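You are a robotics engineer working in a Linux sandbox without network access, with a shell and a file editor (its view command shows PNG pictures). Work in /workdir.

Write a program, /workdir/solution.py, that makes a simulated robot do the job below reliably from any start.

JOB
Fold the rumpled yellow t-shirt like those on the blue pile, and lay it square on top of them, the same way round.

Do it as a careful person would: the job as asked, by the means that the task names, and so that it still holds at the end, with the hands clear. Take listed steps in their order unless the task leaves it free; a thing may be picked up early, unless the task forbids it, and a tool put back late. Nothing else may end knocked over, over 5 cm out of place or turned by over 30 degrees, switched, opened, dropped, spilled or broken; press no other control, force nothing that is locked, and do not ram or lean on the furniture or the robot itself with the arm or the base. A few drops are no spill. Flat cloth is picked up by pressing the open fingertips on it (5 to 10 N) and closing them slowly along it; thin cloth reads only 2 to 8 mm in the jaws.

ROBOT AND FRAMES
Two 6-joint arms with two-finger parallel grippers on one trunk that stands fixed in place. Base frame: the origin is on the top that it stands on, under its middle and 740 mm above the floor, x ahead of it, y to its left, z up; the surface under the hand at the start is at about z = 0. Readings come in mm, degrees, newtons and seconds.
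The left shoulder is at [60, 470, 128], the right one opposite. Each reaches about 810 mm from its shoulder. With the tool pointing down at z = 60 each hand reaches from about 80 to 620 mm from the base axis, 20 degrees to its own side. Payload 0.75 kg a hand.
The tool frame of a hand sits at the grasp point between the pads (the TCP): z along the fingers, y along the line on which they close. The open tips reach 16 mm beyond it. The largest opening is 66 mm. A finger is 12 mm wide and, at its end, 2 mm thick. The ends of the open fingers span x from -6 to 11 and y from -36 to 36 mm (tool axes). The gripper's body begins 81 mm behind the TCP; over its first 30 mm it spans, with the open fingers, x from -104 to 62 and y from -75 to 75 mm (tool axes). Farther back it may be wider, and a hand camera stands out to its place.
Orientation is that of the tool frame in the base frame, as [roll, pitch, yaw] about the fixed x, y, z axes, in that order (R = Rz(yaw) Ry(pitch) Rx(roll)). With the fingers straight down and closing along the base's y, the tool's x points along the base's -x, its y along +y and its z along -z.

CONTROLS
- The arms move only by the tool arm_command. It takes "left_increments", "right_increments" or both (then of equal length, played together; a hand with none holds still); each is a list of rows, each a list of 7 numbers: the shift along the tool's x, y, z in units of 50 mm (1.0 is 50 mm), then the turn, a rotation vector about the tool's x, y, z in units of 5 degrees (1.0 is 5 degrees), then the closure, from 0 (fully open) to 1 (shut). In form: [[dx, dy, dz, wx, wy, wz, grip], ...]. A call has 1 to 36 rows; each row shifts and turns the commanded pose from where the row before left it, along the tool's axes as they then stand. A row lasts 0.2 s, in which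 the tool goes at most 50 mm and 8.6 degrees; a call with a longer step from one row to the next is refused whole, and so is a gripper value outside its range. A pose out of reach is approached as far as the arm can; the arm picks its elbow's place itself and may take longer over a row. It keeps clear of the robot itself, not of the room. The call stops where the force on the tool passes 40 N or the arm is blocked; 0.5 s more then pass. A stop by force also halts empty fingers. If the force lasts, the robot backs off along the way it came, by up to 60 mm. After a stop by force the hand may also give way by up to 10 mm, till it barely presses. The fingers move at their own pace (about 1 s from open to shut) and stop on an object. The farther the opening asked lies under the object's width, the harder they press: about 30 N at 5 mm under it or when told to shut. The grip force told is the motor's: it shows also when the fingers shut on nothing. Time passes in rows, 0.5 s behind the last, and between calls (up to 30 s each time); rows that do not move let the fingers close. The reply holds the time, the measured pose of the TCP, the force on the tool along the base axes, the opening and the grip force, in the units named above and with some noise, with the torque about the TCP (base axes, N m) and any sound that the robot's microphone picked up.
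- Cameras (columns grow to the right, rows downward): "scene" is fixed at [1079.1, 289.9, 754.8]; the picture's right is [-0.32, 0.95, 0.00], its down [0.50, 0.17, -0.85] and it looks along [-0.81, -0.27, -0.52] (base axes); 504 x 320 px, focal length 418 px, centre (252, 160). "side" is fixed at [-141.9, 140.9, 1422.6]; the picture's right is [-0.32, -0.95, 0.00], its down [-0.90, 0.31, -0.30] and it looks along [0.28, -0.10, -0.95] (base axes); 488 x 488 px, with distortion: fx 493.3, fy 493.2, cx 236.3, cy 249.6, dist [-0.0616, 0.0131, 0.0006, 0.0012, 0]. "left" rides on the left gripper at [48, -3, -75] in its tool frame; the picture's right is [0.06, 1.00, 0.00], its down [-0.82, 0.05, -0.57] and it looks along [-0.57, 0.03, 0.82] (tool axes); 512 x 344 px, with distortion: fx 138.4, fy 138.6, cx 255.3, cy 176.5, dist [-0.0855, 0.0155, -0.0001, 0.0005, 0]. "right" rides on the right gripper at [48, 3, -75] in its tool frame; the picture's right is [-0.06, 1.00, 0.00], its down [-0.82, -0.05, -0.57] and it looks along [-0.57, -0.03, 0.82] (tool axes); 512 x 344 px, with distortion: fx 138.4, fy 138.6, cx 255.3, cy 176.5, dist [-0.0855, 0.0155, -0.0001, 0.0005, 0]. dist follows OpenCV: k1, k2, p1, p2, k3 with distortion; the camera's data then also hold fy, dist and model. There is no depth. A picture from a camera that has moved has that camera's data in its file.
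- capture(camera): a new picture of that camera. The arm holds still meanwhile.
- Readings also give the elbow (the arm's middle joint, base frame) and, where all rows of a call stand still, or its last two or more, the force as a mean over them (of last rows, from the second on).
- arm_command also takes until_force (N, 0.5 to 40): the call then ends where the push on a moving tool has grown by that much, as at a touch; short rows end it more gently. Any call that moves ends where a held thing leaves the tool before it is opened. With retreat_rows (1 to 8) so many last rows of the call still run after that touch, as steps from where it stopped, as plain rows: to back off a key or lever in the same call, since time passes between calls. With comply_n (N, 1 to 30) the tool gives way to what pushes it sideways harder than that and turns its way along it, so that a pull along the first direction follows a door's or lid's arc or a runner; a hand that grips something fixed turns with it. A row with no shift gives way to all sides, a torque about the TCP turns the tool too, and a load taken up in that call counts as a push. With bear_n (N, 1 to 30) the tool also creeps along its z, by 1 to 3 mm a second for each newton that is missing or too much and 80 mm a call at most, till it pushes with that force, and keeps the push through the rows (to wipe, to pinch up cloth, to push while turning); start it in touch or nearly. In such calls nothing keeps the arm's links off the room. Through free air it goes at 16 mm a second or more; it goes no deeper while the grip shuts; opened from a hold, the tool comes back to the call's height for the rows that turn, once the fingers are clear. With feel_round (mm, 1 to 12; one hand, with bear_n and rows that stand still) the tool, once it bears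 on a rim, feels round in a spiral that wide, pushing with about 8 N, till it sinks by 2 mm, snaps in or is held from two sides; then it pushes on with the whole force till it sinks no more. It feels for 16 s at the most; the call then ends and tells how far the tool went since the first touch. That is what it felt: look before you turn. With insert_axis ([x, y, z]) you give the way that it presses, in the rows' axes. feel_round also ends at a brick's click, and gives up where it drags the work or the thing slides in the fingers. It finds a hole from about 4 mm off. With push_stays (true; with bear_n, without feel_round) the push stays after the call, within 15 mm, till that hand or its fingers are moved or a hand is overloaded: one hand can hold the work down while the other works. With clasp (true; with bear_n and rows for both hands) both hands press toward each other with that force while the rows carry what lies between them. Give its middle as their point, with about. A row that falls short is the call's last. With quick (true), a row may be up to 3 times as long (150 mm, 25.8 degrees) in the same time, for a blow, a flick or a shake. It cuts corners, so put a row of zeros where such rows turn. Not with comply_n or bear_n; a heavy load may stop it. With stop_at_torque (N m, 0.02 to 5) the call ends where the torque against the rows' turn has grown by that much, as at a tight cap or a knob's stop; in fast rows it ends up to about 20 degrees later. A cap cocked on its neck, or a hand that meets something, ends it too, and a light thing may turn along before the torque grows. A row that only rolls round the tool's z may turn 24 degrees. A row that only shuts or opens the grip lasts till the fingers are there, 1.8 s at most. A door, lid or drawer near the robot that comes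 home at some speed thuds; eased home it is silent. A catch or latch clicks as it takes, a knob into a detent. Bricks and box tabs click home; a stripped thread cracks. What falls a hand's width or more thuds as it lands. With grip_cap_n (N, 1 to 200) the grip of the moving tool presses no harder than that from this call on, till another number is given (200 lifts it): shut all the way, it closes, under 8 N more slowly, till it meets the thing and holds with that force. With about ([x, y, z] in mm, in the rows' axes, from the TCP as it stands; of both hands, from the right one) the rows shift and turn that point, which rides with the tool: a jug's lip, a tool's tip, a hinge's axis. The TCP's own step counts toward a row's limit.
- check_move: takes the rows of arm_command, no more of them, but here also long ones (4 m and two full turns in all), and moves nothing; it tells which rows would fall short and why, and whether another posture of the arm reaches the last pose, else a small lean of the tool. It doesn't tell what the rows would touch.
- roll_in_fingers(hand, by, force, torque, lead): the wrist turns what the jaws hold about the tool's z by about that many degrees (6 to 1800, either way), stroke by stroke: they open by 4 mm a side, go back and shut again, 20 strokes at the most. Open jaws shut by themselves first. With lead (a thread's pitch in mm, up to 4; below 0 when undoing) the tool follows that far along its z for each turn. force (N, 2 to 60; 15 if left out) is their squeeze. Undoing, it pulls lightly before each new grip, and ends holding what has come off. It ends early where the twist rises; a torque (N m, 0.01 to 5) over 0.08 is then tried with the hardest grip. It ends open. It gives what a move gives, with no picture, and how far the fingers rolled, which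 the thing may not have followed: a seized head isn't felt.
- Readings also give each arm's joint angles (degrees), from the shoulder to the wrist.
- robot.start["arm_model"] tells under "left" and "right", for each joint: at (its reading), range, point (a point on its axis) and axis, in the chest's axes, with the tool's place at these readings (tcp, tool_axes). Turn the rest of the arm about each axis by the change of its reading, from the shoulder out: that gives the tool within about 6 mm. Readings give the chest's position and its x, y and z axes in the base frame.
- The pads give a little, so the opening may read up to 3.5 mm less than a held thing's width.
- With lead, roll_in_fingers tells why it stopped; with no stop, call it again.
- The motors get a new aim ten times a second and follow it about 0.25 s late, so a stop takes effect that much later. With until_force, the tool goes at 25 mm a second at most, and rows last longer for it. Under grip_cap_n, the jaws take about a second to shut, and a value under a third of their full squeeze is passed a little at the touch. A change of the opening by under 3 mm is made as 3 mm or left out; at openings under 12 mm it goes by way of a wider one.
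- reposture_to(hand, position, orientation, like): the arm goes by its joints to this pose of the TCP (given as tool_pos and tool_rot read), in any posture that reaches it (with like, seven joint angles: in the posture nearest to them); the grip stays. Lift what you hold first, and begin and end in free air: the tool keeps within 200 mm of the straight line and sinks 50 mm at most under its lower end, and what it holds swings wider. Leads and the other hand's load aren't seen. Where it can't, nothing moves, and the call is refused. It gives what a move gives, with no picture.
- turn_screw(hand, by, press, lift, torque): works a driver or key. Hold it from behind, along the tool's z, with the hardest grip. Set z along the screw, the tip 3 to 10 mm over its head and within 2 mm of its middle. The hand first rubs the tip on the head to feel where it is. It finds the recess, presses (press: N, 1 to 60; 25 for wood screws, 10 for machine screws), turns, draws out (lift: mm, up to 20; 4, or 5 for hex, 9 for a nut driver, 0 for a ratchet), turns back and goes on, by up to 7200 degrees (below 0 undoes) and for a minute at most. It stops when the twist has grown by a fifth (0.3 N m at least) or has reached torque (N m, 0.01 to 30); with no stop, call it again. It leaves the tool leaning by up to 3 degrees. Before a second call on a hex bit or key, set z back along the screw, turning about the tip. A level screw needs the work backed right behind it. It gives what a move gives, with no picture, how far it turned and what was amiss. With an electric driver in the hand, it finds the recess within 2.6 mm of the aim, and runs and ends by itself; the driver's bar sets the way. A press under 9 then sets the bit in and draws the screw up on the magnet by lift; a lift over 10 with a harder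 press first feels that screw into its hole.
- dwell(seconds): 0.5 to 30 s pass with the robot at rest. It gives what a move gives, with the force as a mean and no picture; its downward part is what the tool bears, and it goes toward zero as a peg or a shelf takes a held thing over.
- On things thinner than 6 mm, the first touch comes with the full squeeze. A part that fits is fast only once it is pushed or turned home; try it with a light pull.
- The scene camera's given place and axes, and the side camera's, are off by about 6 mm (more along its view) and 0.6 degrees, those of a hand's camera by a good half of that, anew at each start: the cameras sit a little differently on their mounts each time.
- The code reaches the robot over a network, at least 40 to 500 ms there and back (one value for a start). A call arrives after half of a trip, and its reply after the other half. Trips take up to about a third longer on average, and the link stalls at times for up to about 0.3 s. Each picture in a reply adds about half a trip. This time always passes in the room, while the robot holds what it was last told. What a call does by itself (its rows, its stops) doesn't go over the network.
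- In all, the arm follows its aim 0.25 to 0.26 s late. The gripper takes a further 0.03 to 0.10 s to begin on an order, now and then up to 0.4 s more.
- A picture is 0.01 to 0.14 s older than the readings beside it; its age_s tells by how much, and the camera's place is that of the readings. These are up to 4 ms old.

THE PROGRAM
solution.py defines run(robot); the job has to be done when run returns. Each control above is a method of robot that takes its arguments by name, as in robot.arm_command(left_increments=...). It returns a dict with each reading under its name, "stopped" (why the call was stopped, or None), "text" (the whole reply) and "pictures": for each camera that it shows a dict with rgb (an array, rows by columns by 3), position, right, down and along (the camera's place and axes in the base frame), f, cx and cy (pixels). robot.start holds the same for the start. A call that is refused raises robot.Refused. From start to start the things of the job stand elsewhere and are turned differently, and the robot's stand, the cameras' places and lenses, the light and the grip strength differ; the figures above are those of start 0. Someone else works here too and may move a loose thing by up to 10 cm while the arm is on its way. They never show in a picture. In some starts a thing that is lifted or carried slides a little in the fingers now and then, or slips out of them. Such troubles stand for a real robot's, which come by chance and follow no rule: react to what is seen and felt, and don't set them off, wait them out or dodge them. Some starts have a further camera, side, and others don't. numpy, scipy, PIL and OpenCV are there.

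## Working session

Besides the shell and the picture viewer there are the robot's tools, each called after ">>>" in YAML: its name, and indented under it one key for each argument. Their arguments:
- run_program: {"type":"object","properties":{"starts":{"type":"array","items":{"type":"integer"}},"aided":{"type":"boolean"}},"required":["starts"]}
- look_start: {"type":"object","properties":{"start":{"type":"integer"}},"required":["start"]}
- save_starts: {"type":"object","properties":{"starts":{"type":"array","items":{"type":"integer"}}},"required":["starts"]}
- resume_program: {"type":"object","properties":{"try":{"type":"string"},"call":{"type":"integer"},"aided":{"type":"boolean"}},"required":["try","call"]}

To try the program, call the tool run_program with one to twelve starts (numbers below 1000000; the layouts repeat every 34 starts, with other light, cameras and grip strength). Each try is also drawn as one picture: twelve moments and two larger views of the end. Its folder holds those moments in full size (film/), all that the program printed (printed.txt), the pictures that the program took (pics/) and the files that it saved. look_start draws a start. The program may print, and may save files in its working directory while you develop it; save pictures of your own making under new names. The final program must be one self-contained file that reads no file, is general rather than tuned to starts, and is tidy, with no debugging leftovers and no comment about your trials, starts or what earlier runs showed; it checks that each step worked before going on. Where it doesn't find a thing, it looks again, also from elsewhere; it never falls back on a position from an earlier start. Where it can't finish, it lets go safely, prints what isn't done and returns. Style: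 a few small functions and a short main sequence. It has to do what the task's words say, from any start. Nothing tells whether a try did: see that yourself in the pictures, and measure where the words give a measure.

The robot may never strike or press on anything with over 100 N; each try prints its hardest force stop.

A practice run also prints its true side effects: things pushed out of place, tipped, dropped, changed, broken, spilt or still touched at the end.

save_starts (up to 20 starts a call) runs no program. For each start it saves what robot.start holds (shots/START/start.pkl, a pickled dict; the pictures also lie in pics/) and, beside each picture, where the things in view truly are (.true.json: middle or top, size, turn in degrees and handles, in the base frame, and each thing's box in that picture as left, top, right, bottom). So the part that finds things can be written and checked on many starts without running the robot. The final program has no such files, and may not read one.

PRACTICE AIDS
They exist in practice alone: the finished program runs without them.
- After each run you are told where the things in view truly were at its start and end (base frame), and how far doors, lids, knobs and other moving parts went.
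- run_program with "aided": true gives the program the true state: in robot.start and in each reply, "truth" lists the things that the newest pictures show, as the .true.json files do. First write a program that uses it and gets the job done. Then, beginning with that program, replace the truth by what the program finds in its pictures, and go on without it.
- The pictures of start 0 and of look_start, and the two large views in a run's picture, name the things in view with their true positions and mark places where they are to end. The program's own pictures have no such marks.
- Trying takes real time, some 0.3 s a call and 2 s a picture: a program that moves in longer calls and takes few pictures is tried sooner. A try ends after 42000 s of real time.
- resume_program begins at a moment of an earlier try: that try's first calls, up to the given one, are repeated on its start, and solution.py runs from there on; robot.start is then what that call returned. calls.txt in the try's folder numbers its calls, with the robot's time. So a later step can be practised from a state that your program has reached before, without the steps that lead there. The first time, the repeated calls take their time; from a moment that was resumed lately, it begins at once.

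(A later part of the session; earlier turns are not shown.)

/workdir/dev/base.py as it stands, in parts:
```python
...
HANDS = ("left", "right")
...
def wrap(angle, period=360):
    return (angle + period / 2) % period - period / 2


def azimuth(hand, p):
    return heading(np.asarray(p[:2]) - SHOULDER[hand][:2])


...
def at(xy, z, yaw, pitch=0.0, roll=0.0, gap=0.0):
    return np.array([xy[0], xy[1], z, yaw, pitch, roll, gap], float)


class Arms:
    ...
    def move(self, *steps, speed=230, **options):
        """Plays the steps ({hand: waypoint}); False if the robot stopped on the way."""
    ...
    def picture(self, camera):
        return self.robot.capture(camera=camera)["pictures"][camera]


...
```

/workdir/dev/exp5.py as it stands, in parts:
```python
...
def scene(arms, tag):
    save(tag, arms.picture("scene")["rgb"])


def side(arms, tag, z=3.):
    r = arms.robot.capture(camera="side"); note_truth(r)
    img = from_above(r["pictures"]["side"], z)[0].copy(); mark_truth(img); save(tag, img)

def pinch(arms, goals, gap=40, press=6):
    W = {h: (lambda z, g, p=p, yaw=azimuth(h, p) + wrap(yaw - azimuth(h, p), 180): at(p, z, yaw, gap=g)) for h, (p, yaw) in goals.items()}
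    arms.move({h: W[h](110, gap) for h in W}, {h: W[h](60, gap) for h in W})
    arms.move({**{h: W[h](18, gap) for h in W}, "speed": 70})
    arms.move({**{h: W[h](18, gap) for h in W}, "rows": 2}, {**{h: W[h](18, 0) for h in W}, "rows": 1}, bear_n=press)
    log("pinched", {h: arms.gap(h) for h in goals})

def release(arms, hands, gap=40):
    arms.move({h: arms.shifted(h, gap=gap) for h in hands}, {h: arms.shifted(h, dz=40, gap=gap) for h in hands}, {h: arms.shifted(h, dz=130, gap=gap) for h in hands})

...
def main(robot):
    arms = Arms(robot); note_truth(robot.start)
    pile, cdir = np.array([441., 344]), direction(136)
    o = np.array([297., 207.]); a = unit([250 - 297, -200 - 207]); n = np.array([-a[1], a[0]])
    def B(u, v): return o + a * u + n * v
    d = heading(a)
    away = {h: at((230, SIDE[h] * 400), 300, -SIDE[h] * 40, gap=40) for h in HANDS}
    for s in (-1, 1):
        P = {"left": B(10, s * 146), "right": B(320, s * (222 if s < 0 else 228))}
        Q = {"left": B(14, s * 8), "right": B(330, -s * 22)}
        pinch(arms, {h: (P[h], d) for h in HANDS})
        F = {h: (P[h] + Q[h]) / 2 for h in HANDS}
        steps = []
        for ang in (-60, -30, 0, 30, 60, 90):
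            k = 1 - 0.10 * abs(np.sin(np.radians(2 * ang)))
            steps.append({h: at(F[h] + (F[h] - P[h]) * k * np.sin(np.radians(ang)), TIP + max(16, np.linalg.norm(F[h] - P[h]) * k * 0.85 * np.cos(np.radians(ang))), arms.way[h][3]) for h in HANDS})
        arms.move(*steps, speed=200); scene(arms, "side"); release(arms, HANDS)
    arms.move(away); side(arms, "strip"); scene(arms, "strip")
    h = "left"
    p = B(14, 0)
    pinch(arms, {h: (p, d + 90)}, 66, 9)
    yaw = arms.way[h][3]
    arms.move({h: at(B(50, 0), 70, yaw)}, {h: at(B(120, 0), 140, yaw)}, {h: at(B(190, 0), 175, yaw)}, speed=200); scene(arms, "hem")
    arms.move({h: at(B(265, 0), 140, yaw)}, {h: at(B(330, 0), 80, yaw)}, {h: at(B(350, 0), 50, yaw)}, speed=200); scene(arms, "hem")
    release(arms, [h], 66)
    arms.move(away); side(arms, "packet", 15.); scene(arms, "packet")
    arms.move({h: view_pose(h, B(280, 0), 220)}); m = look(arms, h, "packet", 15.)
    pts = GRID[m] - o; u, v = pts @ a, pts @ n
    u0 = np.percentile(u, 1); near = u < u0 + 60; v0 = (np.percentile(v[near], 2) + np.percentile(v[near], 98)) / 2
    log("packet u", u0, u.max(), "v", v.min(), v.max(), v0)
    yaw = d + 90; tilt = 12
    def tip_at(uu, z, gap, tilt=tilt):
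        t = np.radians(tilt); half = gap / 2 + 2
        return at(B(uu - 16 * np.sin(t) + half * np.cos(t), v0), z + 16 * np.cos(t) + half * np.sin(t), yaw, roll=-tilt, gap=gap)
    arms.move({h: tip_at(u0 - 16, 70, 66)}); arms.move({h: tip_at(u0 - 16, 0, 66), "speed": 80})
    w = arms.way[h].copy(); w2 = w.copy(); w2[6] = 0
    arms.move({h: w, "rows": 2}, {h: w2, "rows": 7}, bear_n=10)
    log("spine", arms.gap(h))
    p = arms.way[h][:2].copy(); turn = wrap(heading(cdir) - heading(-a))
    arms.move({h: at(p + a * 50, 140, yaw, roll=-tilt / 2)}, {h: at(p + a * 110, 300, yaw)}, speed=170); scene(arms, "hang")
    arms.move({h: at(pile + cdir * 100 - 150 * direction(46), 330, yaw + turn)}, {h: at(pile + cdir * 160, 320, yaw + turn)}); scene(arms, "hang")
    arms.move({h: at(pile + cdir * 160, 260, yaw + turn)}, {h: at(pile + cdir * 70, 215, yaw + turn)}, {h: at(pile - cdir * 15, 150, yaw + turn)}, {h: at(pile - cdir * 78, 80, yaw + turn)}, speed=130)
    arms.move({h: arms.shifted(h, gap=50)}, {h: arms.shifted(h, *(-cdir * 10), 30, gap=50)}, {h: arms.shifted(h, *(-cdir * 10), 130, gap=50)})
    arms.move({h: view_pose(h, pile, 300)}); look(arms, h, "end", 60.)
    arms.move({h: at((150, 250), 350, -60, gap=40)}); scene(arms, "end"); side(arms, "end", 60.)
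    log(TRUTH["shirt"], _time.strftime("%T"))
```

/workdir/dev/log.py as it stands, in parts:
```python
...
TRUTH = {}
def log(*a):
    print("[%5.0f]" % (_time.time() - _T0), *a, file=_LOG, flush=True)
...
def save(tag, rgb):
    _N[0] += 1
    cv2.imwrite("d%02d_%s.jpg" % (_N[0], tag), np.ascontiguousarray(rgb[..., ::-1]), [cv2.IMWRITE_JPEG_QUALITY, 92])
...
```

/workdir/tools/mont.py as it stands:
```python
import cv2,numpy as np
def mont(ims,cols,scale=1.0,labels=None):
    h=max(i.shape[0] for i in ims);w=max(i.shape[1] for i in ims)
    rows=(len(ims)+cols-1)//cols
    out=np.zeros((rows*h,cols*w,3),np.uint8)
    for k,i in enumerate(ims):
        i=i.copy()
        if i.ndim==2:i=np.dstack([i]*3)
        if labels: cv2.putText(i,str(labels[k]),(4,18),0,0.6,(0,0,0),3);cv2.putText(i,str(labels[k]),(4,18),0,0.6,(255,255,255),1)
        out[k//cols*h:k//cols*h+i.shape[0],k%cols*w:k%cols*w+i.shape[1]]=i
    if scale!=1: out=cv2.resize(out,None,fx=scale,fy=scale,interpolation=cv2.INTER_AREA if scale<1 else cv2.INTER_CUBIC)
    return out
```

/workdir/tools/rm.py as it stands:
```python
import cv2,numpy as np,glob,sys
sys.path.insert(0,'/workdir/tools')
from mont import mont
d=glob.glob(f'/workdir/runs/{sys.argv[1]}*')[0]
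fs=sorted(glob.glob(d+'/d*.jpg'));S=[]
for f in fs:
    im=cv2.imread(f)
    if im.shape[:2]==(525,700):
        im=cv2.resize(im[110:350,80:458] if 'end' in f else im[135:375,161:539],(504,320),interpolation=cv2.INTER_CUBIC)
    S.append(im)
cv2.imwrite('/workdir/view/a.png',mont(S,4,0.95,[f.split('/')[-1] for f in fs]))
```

View /workdir/view/a.png

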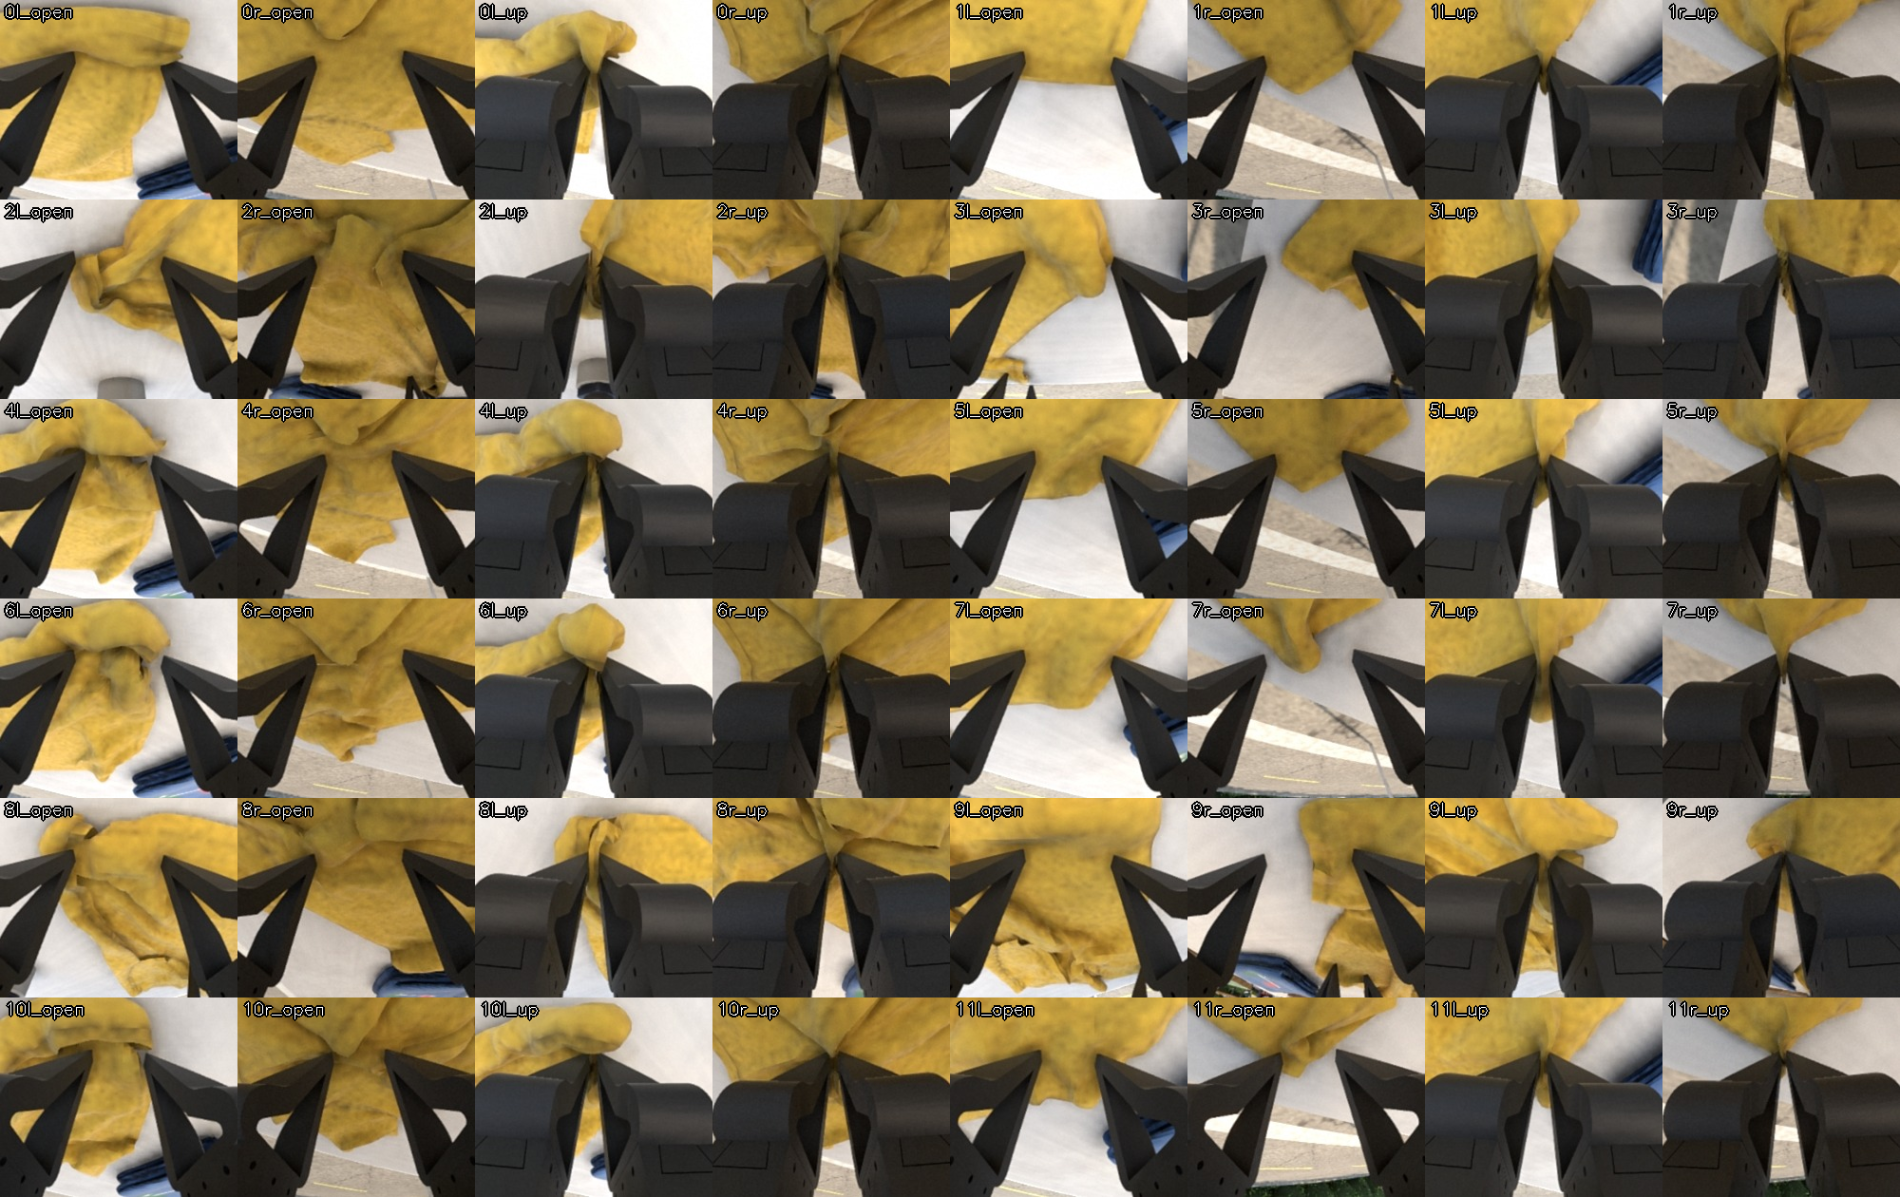

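```bash
cd /workdir; sed -n 34,42p runs/008_start119/calls.txt; sed -n 32,42p runs/008_start119/log.txt | cut -c1-150
python - <<'E'
s=open('/workdir/dev/exp5.py').read()
s=s.replace("yaw=azimuth(h, p) + wrap(yaw - azimuth(h, p), 180): at(p, z, yaw, gap=g)) for h, (p, yaw) in goals.items()}","yaw=azimuth(h, p) + wrap(yaw + 90 - azimuth(h, p), 180): at(p, z, yaw, gap=g)) for h, (p, yaw) in goals.items()}")
s=s.replace("def pinch(arms, goals, gap=40, press=6)","def pinch(arms, goals, gap=50, press=7)")
s=s.replace('''P = {"left": B(10, s * 146), "right": B(320, s * (222 if s < 0 else 228))}
        Q = {"left": B(14, s * 8), "right": B(330, -s * 22)}''','''P = {"left": B(22, s * 144), "right": B(316, s * (218 if s < 0 else 224))}
        Q = {"left": B(28, s * 16), "right": B(322, -s * 20)}''')
open('/workdir/dev/exp5.py','w').write(s)
E
cat dev/base.py dev/log.py dev/exp5.py > solution.py; python tools/fake.py 17 100
```

```text
34 87.5 s arm_command
35 92.4 s arm_command
36 92.8 s capture
37 93.5 s capture
38 95.8 s arm_command
39 96.2 s capture
40 100.2 s arm_command
41 107.3 s arm_command
42 113.2 s arm_command
[ 1404] t=77.6 | l [597, 107, 503] e[12, -9, -17] w0.9 F[-7, 6, -6] | r [495, -203, 522] e[-2, 4, 2] w3.2 F[-6, -3, -8]  
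[ 1493] t=84.2 | l [146, 237, 33] e[4, 0, 5] w0.5 F[2, -4, -1] | r [59, -90, 28] e[6, -3, 0] w3.2 F[1, 0, 3]  
[ 1529] t=87.5 | l [143, 238, 156] e[2, 1, -2] w39.6 F[1, 0, -3] | r [59, -91, 145] e[6, -4, -13] w40.3 F[1, 0, -2]  
[ 1532] t=92.4 | l [193, 189, 398] e[6, -9, -2] w64.3 F[0, 2, -4] | r [187, -195, 394] e[-1, 2, -6] w64.3 F[-2, 0, -2]  
[ 1534] truth [[141.0, 227.0, 12.0], [453.0, 186.0, 2.0], [503.0, -155.0, -3.0], [33.0, -86.0, 14.0]] [250.0, -200.0, 3.0] 0.95 16.0
[ 1535] t=95.8 | l [236, 394, 309] e[6, -6, 9] w39.8 F[3, -1, 3] | r [235, -399, 303] e[5, 1, 3] w40.3 F[1, 1, 2]  
[ 1536] truth [[141.0, 227.0, 12.0], [453.0, 186.0, 2.0], [503.0, -155.0, -3.0], [33.0, -86.0, 14.0]] [250.0, -200.0, 3.0] 0.95 16.0
[ 1536] face up False
[ 1544] t=100.2 | l [144, 228, 25] e[3, 1, 9] w33.7 F[1, -1, 2] | r [39, -84, 21] e[6, 2, 5] w34.2 F[0, -3, 9]  
[ 1663] t=107.3 | l [144, 227, 18] e[3, 0, 2] w1.6 F[2, 0, 7] | r [41, -84, 20] e[8, 2, 4] w7.6 F[1, 1, 7]  
[ 1663] pinched {'left': 1.6, 'right': 7.6}
 -23.0, 1.0]], 'lies_open': 0.2, 'neck': [162.0, 154.0, 2.0], 'box': [121, 209, 218, 285]} 01:17:26
```

>>> resume_program:
  try: "008_start119"
  call: 39
  aided: true

```text
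start 119: the program ran to its end; ended at 193 s after 42 calls; force stops 0; side effects: none; picture: runs/013_start119/film.png
truly, at the start (base frame, mm): yellow t-shirt middle [202.0, 60.0, 28.0], its own corners (two of the hem, then the upper outer ends) [[222.0, -2.0, 2.0], [278.0, 71.0, 2.0], [284.0, 111.0, 1.0], [158.0, -23.0, 1.0]], the middle of its top edge [162.0, 154.0, 2.0], 20% lying open; folded blue t-shirt middle [441.0, 344.0, 31.0], turned 46.0 degrees; folded blue t-shirt middle [448.0, 349.0, 10.0], turned 44.0 degrees; sale sign middle [262.0, 587.0, 71.0], turned 45.0 degrees
truly, at the end (base frame, mm): yellow t-shirt middle [459.0, 327.0, 64.0], its own corners (two of the hem, then the upper outer ends) [[352.0, 382.0, 52.0], [401.0, 430.0, 50.0], [426.0, 345.0, 67.0], [449.0, 345.0, 76.0]], the middle of its top edge [392.0, 407.0, 77.0], 19% lying open; folded blue t-shirt middle [441.0, 344.0, 31.0], turned 46.0 degrees
```

```bash
cd /workdir; cut -c1-150 runs/013_start119/log.txt; python tools/rm.py 013
```

```text
[  562] t=101.4 | l [150, 202, 62] e[-2, 1, 2] w48.8 F[0, -1, 2] | r [44, -86, 58] e[0, -4, -2] w49.3 F[1, 1, 3]  
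[  564] t=102.9 | l [151, 203, 29] e[-1, 1, 11] w48.8 F[0, -1, 2] | r [45, -82, 37] e[1, 0, 19] w49.0 F[2, -2, 7]  ["right hand out of reach, approach
[  605] t=109.2 | l [152, 201, 18] e[0, 0, 0] w4.3 F[-1, 2, 9] | r [43, -81, 21] e[-1, 1, 3] w2.2 F[0, 2, 9]  
[  605] pinched {'left': 4.3, 'right': 2.2}
[  628] t=112.4 | l [273, 187, 30] e[-5, 6, -2] w4.1 F[-4, 4, 0] | r [272, -118, 32] e[-8, -3, 0] w2.2 F[-3, -4, 0]  
[  643] t=114.7 | l [279, 184, 150] e[1, 3, -12] w40.1 F[-1, -1, -2] | r [279, -113, 152] e[-1, 3, -10] w40.1 F[-1, 0, -2]  
[  648] t=121.0 | l [439, 162, 70] e[1, -7, 10] w49.1 F[0, -1, 1] | r [481, -130, 68] e[-2, 3, 8] w49.1 F[1, 0, 1]  
[  651] t=122.7 | l [437, 167, 22] e[-1, -2, 4] w49.1 F[1, -1, 2] | r [483, -131, 21] e[0, 2, 3] w49.1 F[0, 0, 2]  
[  698] t=129.1 | l [439, 164, 18] e[1, -5, 0] w4.1 F[2, -3, 10] | r [485, -130, 19] e[2, 2, 1] w4.1 F[2, 2, 10]  
[  698] pinched {'left': 4.1, 'right': 4.1}
[  726] t=132.4 | l [310, 178, 26] e[1, 0, -6] w4.1 F[4, -4, -2] | r [246, -114, 34] e[6, -3, 2] w4.1 F[2, 1, 2]  
[  748] t=134.7 | l [310, 180, 151] e[0, 3, -11] w40.1 F[1, -1, -2] | r [239, -114, 150] e[-1, -3, -12] w40.1 F[0, 0, -3]  
[  752] t=137.2 | l [230, 398, 304] e[0, -2, 4] w40.1 F[0, 0, -4] | r [231, -394, 303] e[1, 6, 3] w40.1 F[0, 0, -3]  
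[  753] truth [[244.0, 201.0, 18.0], [329.0, 176.0, 17.0], [256.0, -132.0, 24.0], [258.0, -116.0, 12.0]] [256.0, -192.0, 3.0] 0.38 41.0
[  755] t=141.3 | l [298, 194, 67] e[3, 1, 7] w65.7 F[1, -1, 3]  
[  761] t=143.0 | l [297, 193, 24] e[2, 0, 6] w65.9 F[0, -1, 5]  
[  789] t=145.9 | l [296, 190, 22] e[1, -3, 4] w7.6 F[1, 0, 8]  
[  789] pinched {'left': 7.6}
[  810] t=148.3 | l [275, 21, 165] e[-1, 3, -10] w7.4 F[-4, 8, -3]  
[  834] t=151.1 | l [261, -137, 47] e[4, 4, -3] w7.4 F[1, -1, 2]  
[  857] t=153.6 | l [256, -145, 158] e[-1, -4, -22] w66.1 F[3, -6, -1]  
[  865] t=157.6 | l [225, 394, 317] e[-5, -6, 17] w40.1 F[3, -1, 2] | r [231, -397, 305] e[1, 3, 5] w40.1 F[1, 1, 0]  
[  866] truth [[224.0, -152.0, 58.0], [283.0, -235.0, 14.0], [251.0, -145.0, 13.0], [260.0, -120.0, 9.0]] [254.0, -195.0, 2.0] 0.2 68.0
[  868] t=161.6 | l [240, -1, 220] e[0, 5, 0] w66.1 F[-2, 7, -3]  
[  869] truth [[224.0, -152.0, 58.0], [283.0, -235.0, 14.0], [251.0, -145.0, 13.0], [260.0, -120.0, 9.0]] [254.0, -195.0, 2.0] 0.2 68.0
[  869] packet u 227.24275238639171 449.82146341489727 v -83.90920089247257 69.75266574859157 -2.8032380366805683
[  870] t=164.9 | l [267, -34, 98] e[0, -1, 5] w66.1 F[0, -1, 3]  
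[  878] t=166.9 | l [267, -35, 27] e[1, -2, 4] w66.1 F[0, -1, 4]  
[  932] t=171.1 | l [267, -42, 25] e[0, -9, 2] w10.4 F[-1, 0, 11]  
[  932] spine 10.4
[  966] t=174.0 | l [257, -148, 269] e[3, -5, -31] w9.7 F[5, -12, 4]  
[ 1021] t=178.7 | l [323, 453, 327] e[-3, -2, 7] w9.7 F[-3, 0, -4]  
[ 1086] t=183.4 | l [493, 294, 86] e[-4, 4, 6] w9.7 F[-6, 4, 0]  
[ 1108] t=185.4 | l [506, 283, 206] e[2, 0, -4] w49.7 F[-6, 3, -4]  
[ 1111] t=188.1 | l [470, 330, 294] e[4, -6, -6] w65.7 F[0, -1, -4]  
[ 1112] truth [[352.0, 382.0, 52.0], [401.0, 430.0, 50.0], [426.0, 345.0, 67.0], [449.0, 345.0, 76.0]] [392.0, 407.0, 77.0] 0.19 100.0
[ 1114] t=191.3 | l [152, 251, 359] e[2, 1, 9] w40.1 F[2, -2, 0]  
[ 1115] truth [[352.0, 382.0, 52.0], [401.0, 430.0, 50.0], [426.0, 345.0, 67.0], [449.0, 345.0, 76.0]] [392.0, 407.0, 77.0] 0.19 100.0
[ 1115] {'name': 'yellow t-shirt', 'centre': [459.0, 327.0, 64.0], 'corners': [[413.0, 448.0, 53.0], [352.0, 379.0, 63.0], [474.0, 221.0, 81.0], [565.
```

View /workdir/view/a.png

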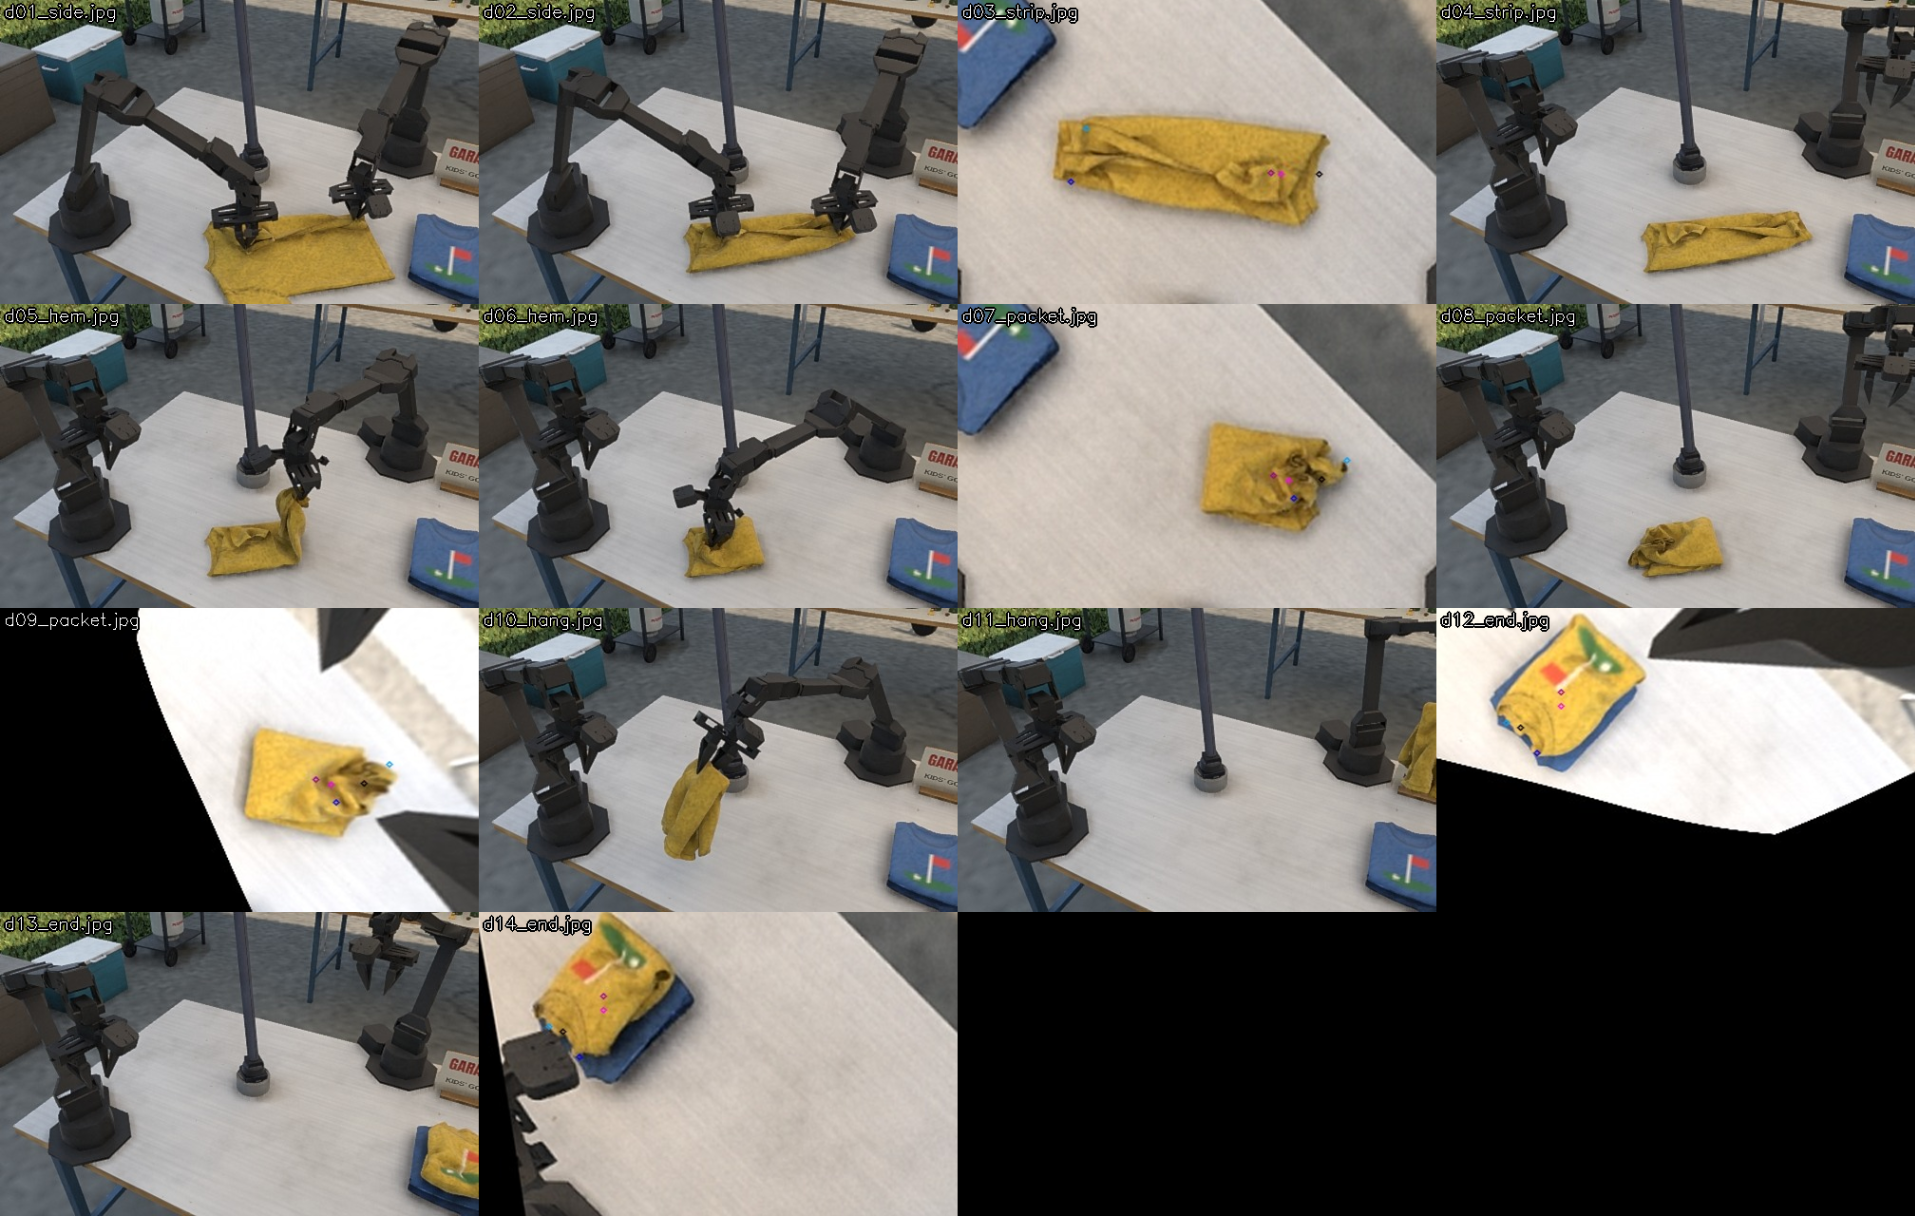

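```bash
cd /workdir; tail -1 runs/013_start119/log.txt
python - <<'E'
s=open('/workdir/dev/exp5.py').read()
old=s[s.index('        P = {"left": B(22'):s.index('        F = {h')]
new='''        P = {"left": B(18, s * 149), "right": B(316, s * (234 if s < 0 else 238))}
        Q = {"left": P["left"] - n * s * 93, "right": P["right"] - n * s * 236 + a * 8}
        pinch(arms, {h: (P[h], d + 90) for h in HANDS}, 36)
        for h in HANDS: save("grip", arms.picture(h)["rgb"])
        c = np.array(TRUTH["shirt"]["own_corners"])
'''
s=s.replace(old,new)
s=s.replace('''scene(arms, "side"); release(arms, HANDS)''','''release(arms, HANDS, 36)
        arms.move(away); side(arms, "side"); c = np.array(TRUTH["shirt"]["own_corners"])
        if s < 0: o = o + n * (((c[1, :2] - o) @ n - 157) + ((c[2, :2] - o) @ n - 244)) / 2; log("origin", o)
    neck = np.array(TRUTH["shirt"]["neck"][:2]); o = o + n * ((neck - o) @ n); log("origin", o)''')
s=s.replace('''    arms.move(away); side(arms, "strip"); scene(arms, "strip")''','''    scene(arms, "strip")''')
s=s.replace("{h: at(B(190, 0), 175, yaw)}","{h: at(B(175, 0), 165, yaw)}").replace("{h: at(B(265, 0), 140, yaw)}, {h: at(B(330, 0), 80, yaw)}, {h: at(B(350, 0), 50, yaw)}","{h: at(B(240, 0), 135, yaw)}, {h: at(B(290, 0), 85, yaw)}, {h: at(B(305, 0), 55, yaw)}")
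s=s.replace('''speed=200); scene(arms, "hem")
    release''','''speed=200)
    release''').replace('''side(arms, "packet", 15.); scene(arms, "packet")''','''side(arms, "packet", 15.)''').replace('''320, yaw + turn)}); scene(arms, "hang")''','''320, yaw + turn)})''')
s=s.replace("pile - cdir * 78, 80","pile - cdir * 66, 80").replace("at((150, 250), 350, -60, gap=40)","at((200, 100), 350, -60, gap=40)")
open('/workdir/dev/exp5.py','w').write(s)
E
cat dev/base.py dev/log.py dev/exp5.py > solution.py; python tools/fake.py 17 100
```

```text
[ 1115] {'name': 'yellow t-shirt', 'centre': [459.0, 327.0, 64.0], 'corners': [[413.0, 448.0, 53.0], [352.0, 379.0, 63.0], [474.0, 221.0, 81.0], [565.0, 319.0, 82.0]], 'top_z': 100.0, 'own_corners': [[352.0, 382.0, 52.0], [401.0, 430.0, 50.0], [426.0, 345.0, 67.0], [449.0, 345.0, 76.0]], 'lies_open': 0.19, 'neck': [392.0, 407.0, 77.0]} 01:37:57
 -23.0, 1.0]], 'lies_open': 0.2, 'neck': [162.0, 154.0, 2.0], 'box': [121, 209, 218, 285]} 01:40:45
```

>>> resume_program:
  try: "008_start119"
  call: 39
  aided: true

```text
start 119: the program ran to its end; ended at 181 s after 43 calls; force stops 0; side effects: none; picture: runs/014_start119/film.png
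truly, at the start (base frame, mm): yellow t-shirt middle [202.0, 60.0, 28.0], its own corners (two of the hem, then the upper outer ends) [[222.0, -2.0, 2.0], [278.0, 71.0, 2.0], [284.0, 111.0, 1.0], [158.0, -23.0, 1.0]], the middle of its top edge [162.0, 154.0, 2.0], 20% lying open; folded blue t-shirt middle [441.0, 344.0, 31.0], turned 46.0 degrees; folded blue t-shirt middle [448.0, 349.0, 10.0], turned 44.0 degrees; sale sign middle [262.0, 587.0, 71.0], turned 45.0 degrees
truly, at the end (base frame, mm): yellow t-shirt middle [416.0, 369.0, 55.0], its own corners (two of the hem, then the upper outer ends) [[564.0, 279.0, 33.0], [413.0, 466.0, 38.0], [336.0, 500.0, 36.0], [290.0, 381.0, 1.0]], the middle of its top edge [356.0, 428.0, 28.0], 32% lying open
```

```bash
cd /workdir; grep -E "pinch|truth|origin|packet|spine|name|reach" runs/014_start119/log.txt | cut -c1-330; python tools/rm.py 014
```

```text
[   22] pinched {'left': 2.3, 'right': 2.3}
[   61] truth [[237.0, 220.0, 27.0], [437.0, 193.0, 2.0], [498.0, -147.0, 7.0], [266.0, -117.0, 21.0]] [246.0, -199.0, 3.0] 0.77 34.0
[   61] origin [287.04841686 208.14920002]
[   80] pinched {'left': 2.5, 'right': 2.7}
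[  124] truth [[250.0, 214.0, 25.0], [345.0, 200.0, 20.0], [248.0, -119.0, 23.0], [271.0, -115.0, 11.0]] [254.0, -199.0, 3.0] 0.56 32.0
[  124] origin [300.83340085 206.55732226]
[  152] pinched {'left': 3.4}
[  194] truth [[315.0, 23.0, 30.0], [292.0, -64.0, 33.0], [248.0, -118.0, 22.0], [271.0, -115.0, 10.0]] [254.0, -199.0, 3.0] 0.33 62.0
[  196] truth [[315.0, 23.0, 30.0], [292.0, -64.0, 33.0], [248.0, -118.0, 22.0], [271.0, -115.0, 10.0]] [254.0, -199.0, 3.0] 0.33 62.0
[  196] packet u 183.22071202148766 397.33000741415515 v -116.97447358105237 100.66028721882573 -8.423138410541434
[  232] spine 7.7
[  333] truth [[564.0, 279.0, 33.0], [413.0, 466.0, 38.0], [336.0, 500.0, 36.0], [290.0, 381.0, 1.0]] [356.0, 428.0, 28.0] 0.32 92.0
[  335] truth [[564.0, 279.0, 33.0], [413.0, 466.0, 38.0], [336.0, 500.0, 36.0], [290.0, 381.0, 1.0]] [356.0, 428.0, 28.0] 0.32 92.0
[  335] {'name': 'yellow t-shirt', 'centre': [416.0, 369.0, 55.0], 'corners': [[329.0, 498.0, 45.0], [279.0, 372.0, 6.0], [498.0, 238.0, 49.0], [507.0, 451.0, 45.0]], 'top_z': 92.0, 'own_corners': [[564.0, 279.0, 33.0], [413.0, 466.0, 38.0], [336.0, 500.0, 36.0], [290.0, 381.0, 1.0]], 'lies_open': 0.32, 'neck': [356.0, 428.0, 28
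```

View /workdir/view/a.png

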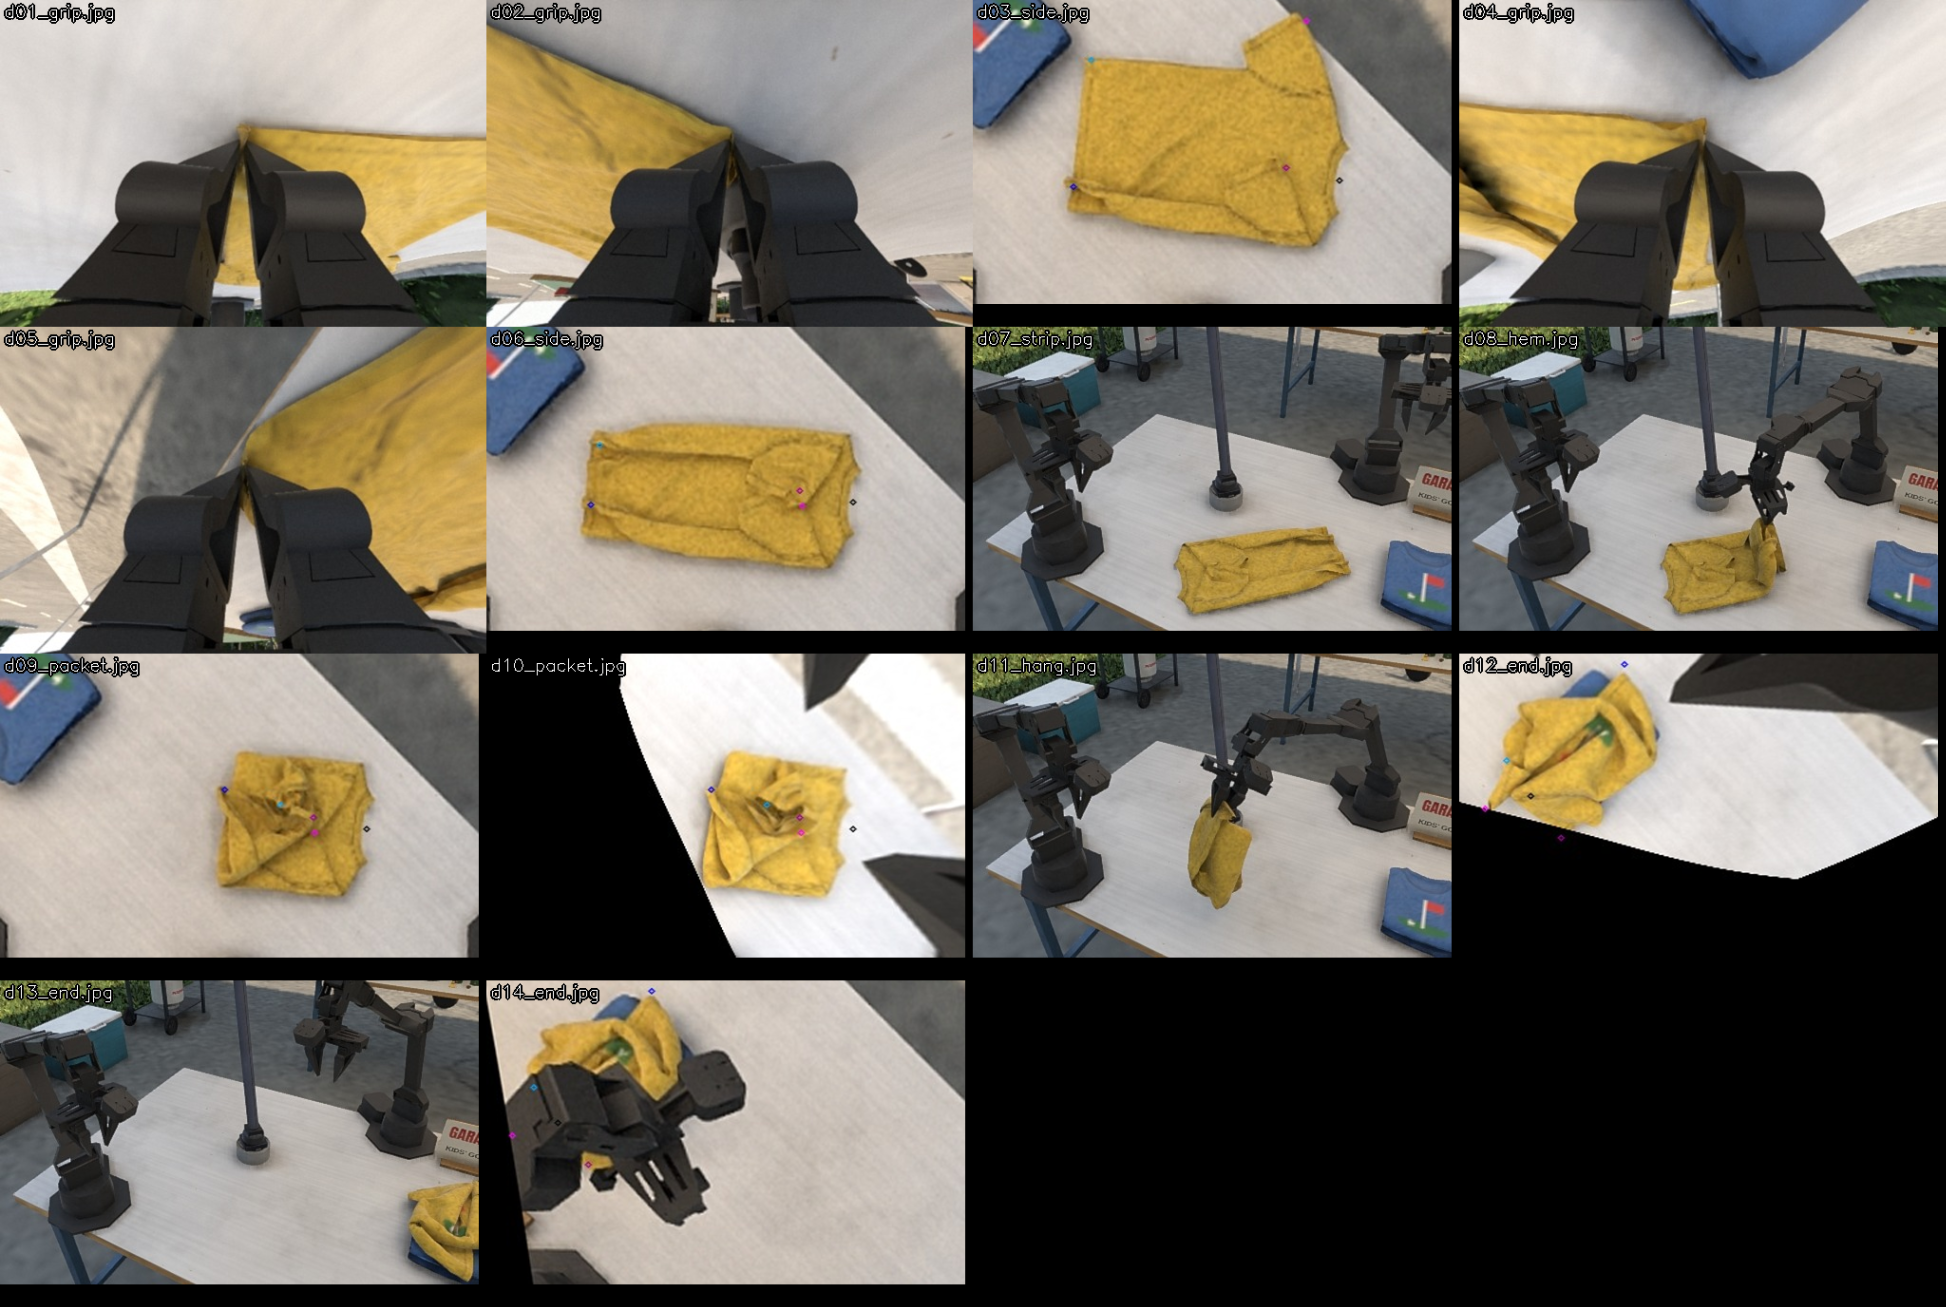

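```bash
cd /workdir
python - <<'E'
s=open('/workdir/dev/exp5.py').read()
s=s.replace('''P["left"] - n * s * 93, "right": P["right"] - n * s * 236 + a * 8}''','''P["left"] - n * s * 132 + a * 4, "right": P["right"] - n * s * 246 - a * 6}''')
s=s.replace('''        for h in HANDS: save("grip", arms.picture(h)["rgb"])\n''','')
s=s.replace("{h: at(B(290, 0), 85, yaw)}, {h: at(B(305, 0), 55, yaw)}","{h: at(B(300, 0), 85, yaw)}, {h: at(B(322, 0), 55, yaw)}")
s=s.replace("at((200, 100), 350, -60, gap=40)","at((150, -50), 300, -80, gap=40)")
s=s.replace('''speed=170); scene(arms, "hang")''','''speed=170); scene(arms, "hang"); side(arms, "hang")''')
open('/workdir/dev/exp5.py','w').write(s)
E
cat dev/base.py dev/log.py dev/exp5.py > solution.py; python tools/fake.py 17 100
```

```text
 -23.0, 1.0]], 'lies_open': 0.2, 'neck': [162.0, 154.0, 2.0], 'box': [121, 209, 218, 285]} 01:56:32
```

>>> resume_program:
  try: "008_start119"
  call: 39
  aided: true

```text
start 119: the program ran to its end; ended at 185 s after 40 calls; force stops 0; side effects: none; picture: runs/015_start119/film.png
truly, at the start (base frame, mm): yellow t-shirt middle [202.0, 60.0, 28.0], its own corners (two of the hem, then the upper outer ends) [[222.0, -2.0, 2.0], [278.0, 71.0, 2.0], [284.0, 111.0, 1.0], [158.0, -23.0, 1.0]], the middle of its top edge [162.0, 154.0, 2.0], 20% lying open; folded blue t-shirt middle [441.0, 344.0, 31.0], turned 46.0 degrees; folded blue t-shirt middle [448.0, 349.0, 10.0], turned 44.0 degrees; sale sign middle [262.0, 587.0, 71.0], turned 45.0 degrees
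truly, at the end (base frame, mm): yellow t-shirt middle [401.0, 364.0, 60.0], its own corners (two of the hem, then the upper outer ends) [[305.0, 356.0, 42.0], [383.0, 451.0, 22.0], [319.0, 462.0, 34.0], [426.0, 393.0, 47.0]], the middle of its top edge [363.0, 421.0, 45.0], 25% lying open
```

```bash
cd /workdir; grep -E "pinch|truth|origin|packet|spine|name|reach" runs/015_start119/log.txt | cut -c1-330; python tools/rm.py 015
```

```text
[   25] pinched {'left': 2.3, 'right': 2.3}
[   62] truth [[290.0, 203.0, 19.0], [436.0, 193.0, 2.0], [497.0, -147.0, 7.0], [279.0, -105.0, 18.0]] [245.0, -199.0, 3.0] 0.74 33.0
[   62] origin [286.0615768  208.26315944]
[   86] pinched {'left': 2.3, 'right': 2.3}
[  122] truth [[288.0, 203.0, 16.0], [300.0, 202.0, 19.0], [248.0, -109.0, 14.0], [278.0, -95.0, 17.0]] [256.0, -197.0, 3.0] 0.53 33.0
[  122] origin [302.57916215 206.35572329]
[  152] pinched {'left': 6.1}
[  211] truth [[246.0, -115.0, 62.0], [256.0, -134.0, 65.0], [248.0, -113.0, 10.0], [278.0, -101.0, 10.0]] [256.0, -198.0, 3.0] 0.29 70.0
[  213] truth [[246.0, -115.0, 62.0], [256.0, -134.0, 65.0], [248.0, -113.0, 10.0], [278.0, -101.0, 10.0]] [256.0, -198.0, 3.0] 0.29 70.0
[  213] packet u 196.44950595706015 397.1005739135474 v -112.69334209097562 87.52399891808612 -14.344475351744443
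[  288] spine 8.3
[  321] truth [[209.0, -158.0, 53.0], [292.0, -193.0, 53.0], [252.0, -163.0, 148.0], [282.0, -159.0, 160.0]] [262.0, -185.0, 72.0] 0.12 276.0
[  402] truth [[305.0, 356.0, 42.0], [383.0, 451.0, 22.0], [319.0, 462.0, 34.0], [426.0, 393.0, 47.0]] [363.0, 421.0, 45.0] 0.25 112.0
[  406] truth [[305.0, 356.0, 42.0], [383.0, 451.0, 22.0], [319.0, 462.0, 34.0], [426.0, 393.0, 47.0]] [363.0, 421.0, 45.0] 0.25 112.0
[  406] {'name': 'yellow t-shirt', 'centre': [401.0, 364.0, 60.0], 'corners': [[314.0, 465.0, 29.0], [346.0, 289.0, 50.0], [480.0, 273.0, 63.0], [475.0, 472.0, 51.0]], 'top_z': 112.0, 'own_corners': [[305.0, 356.0, 42.0], [383.0, 451.0, 22.0], [319.0, 462.0, 34.0], [426.0, 393.0, 47.0]], 'lies_open': 0.25, 'neck': [363.0, 421.0,
```

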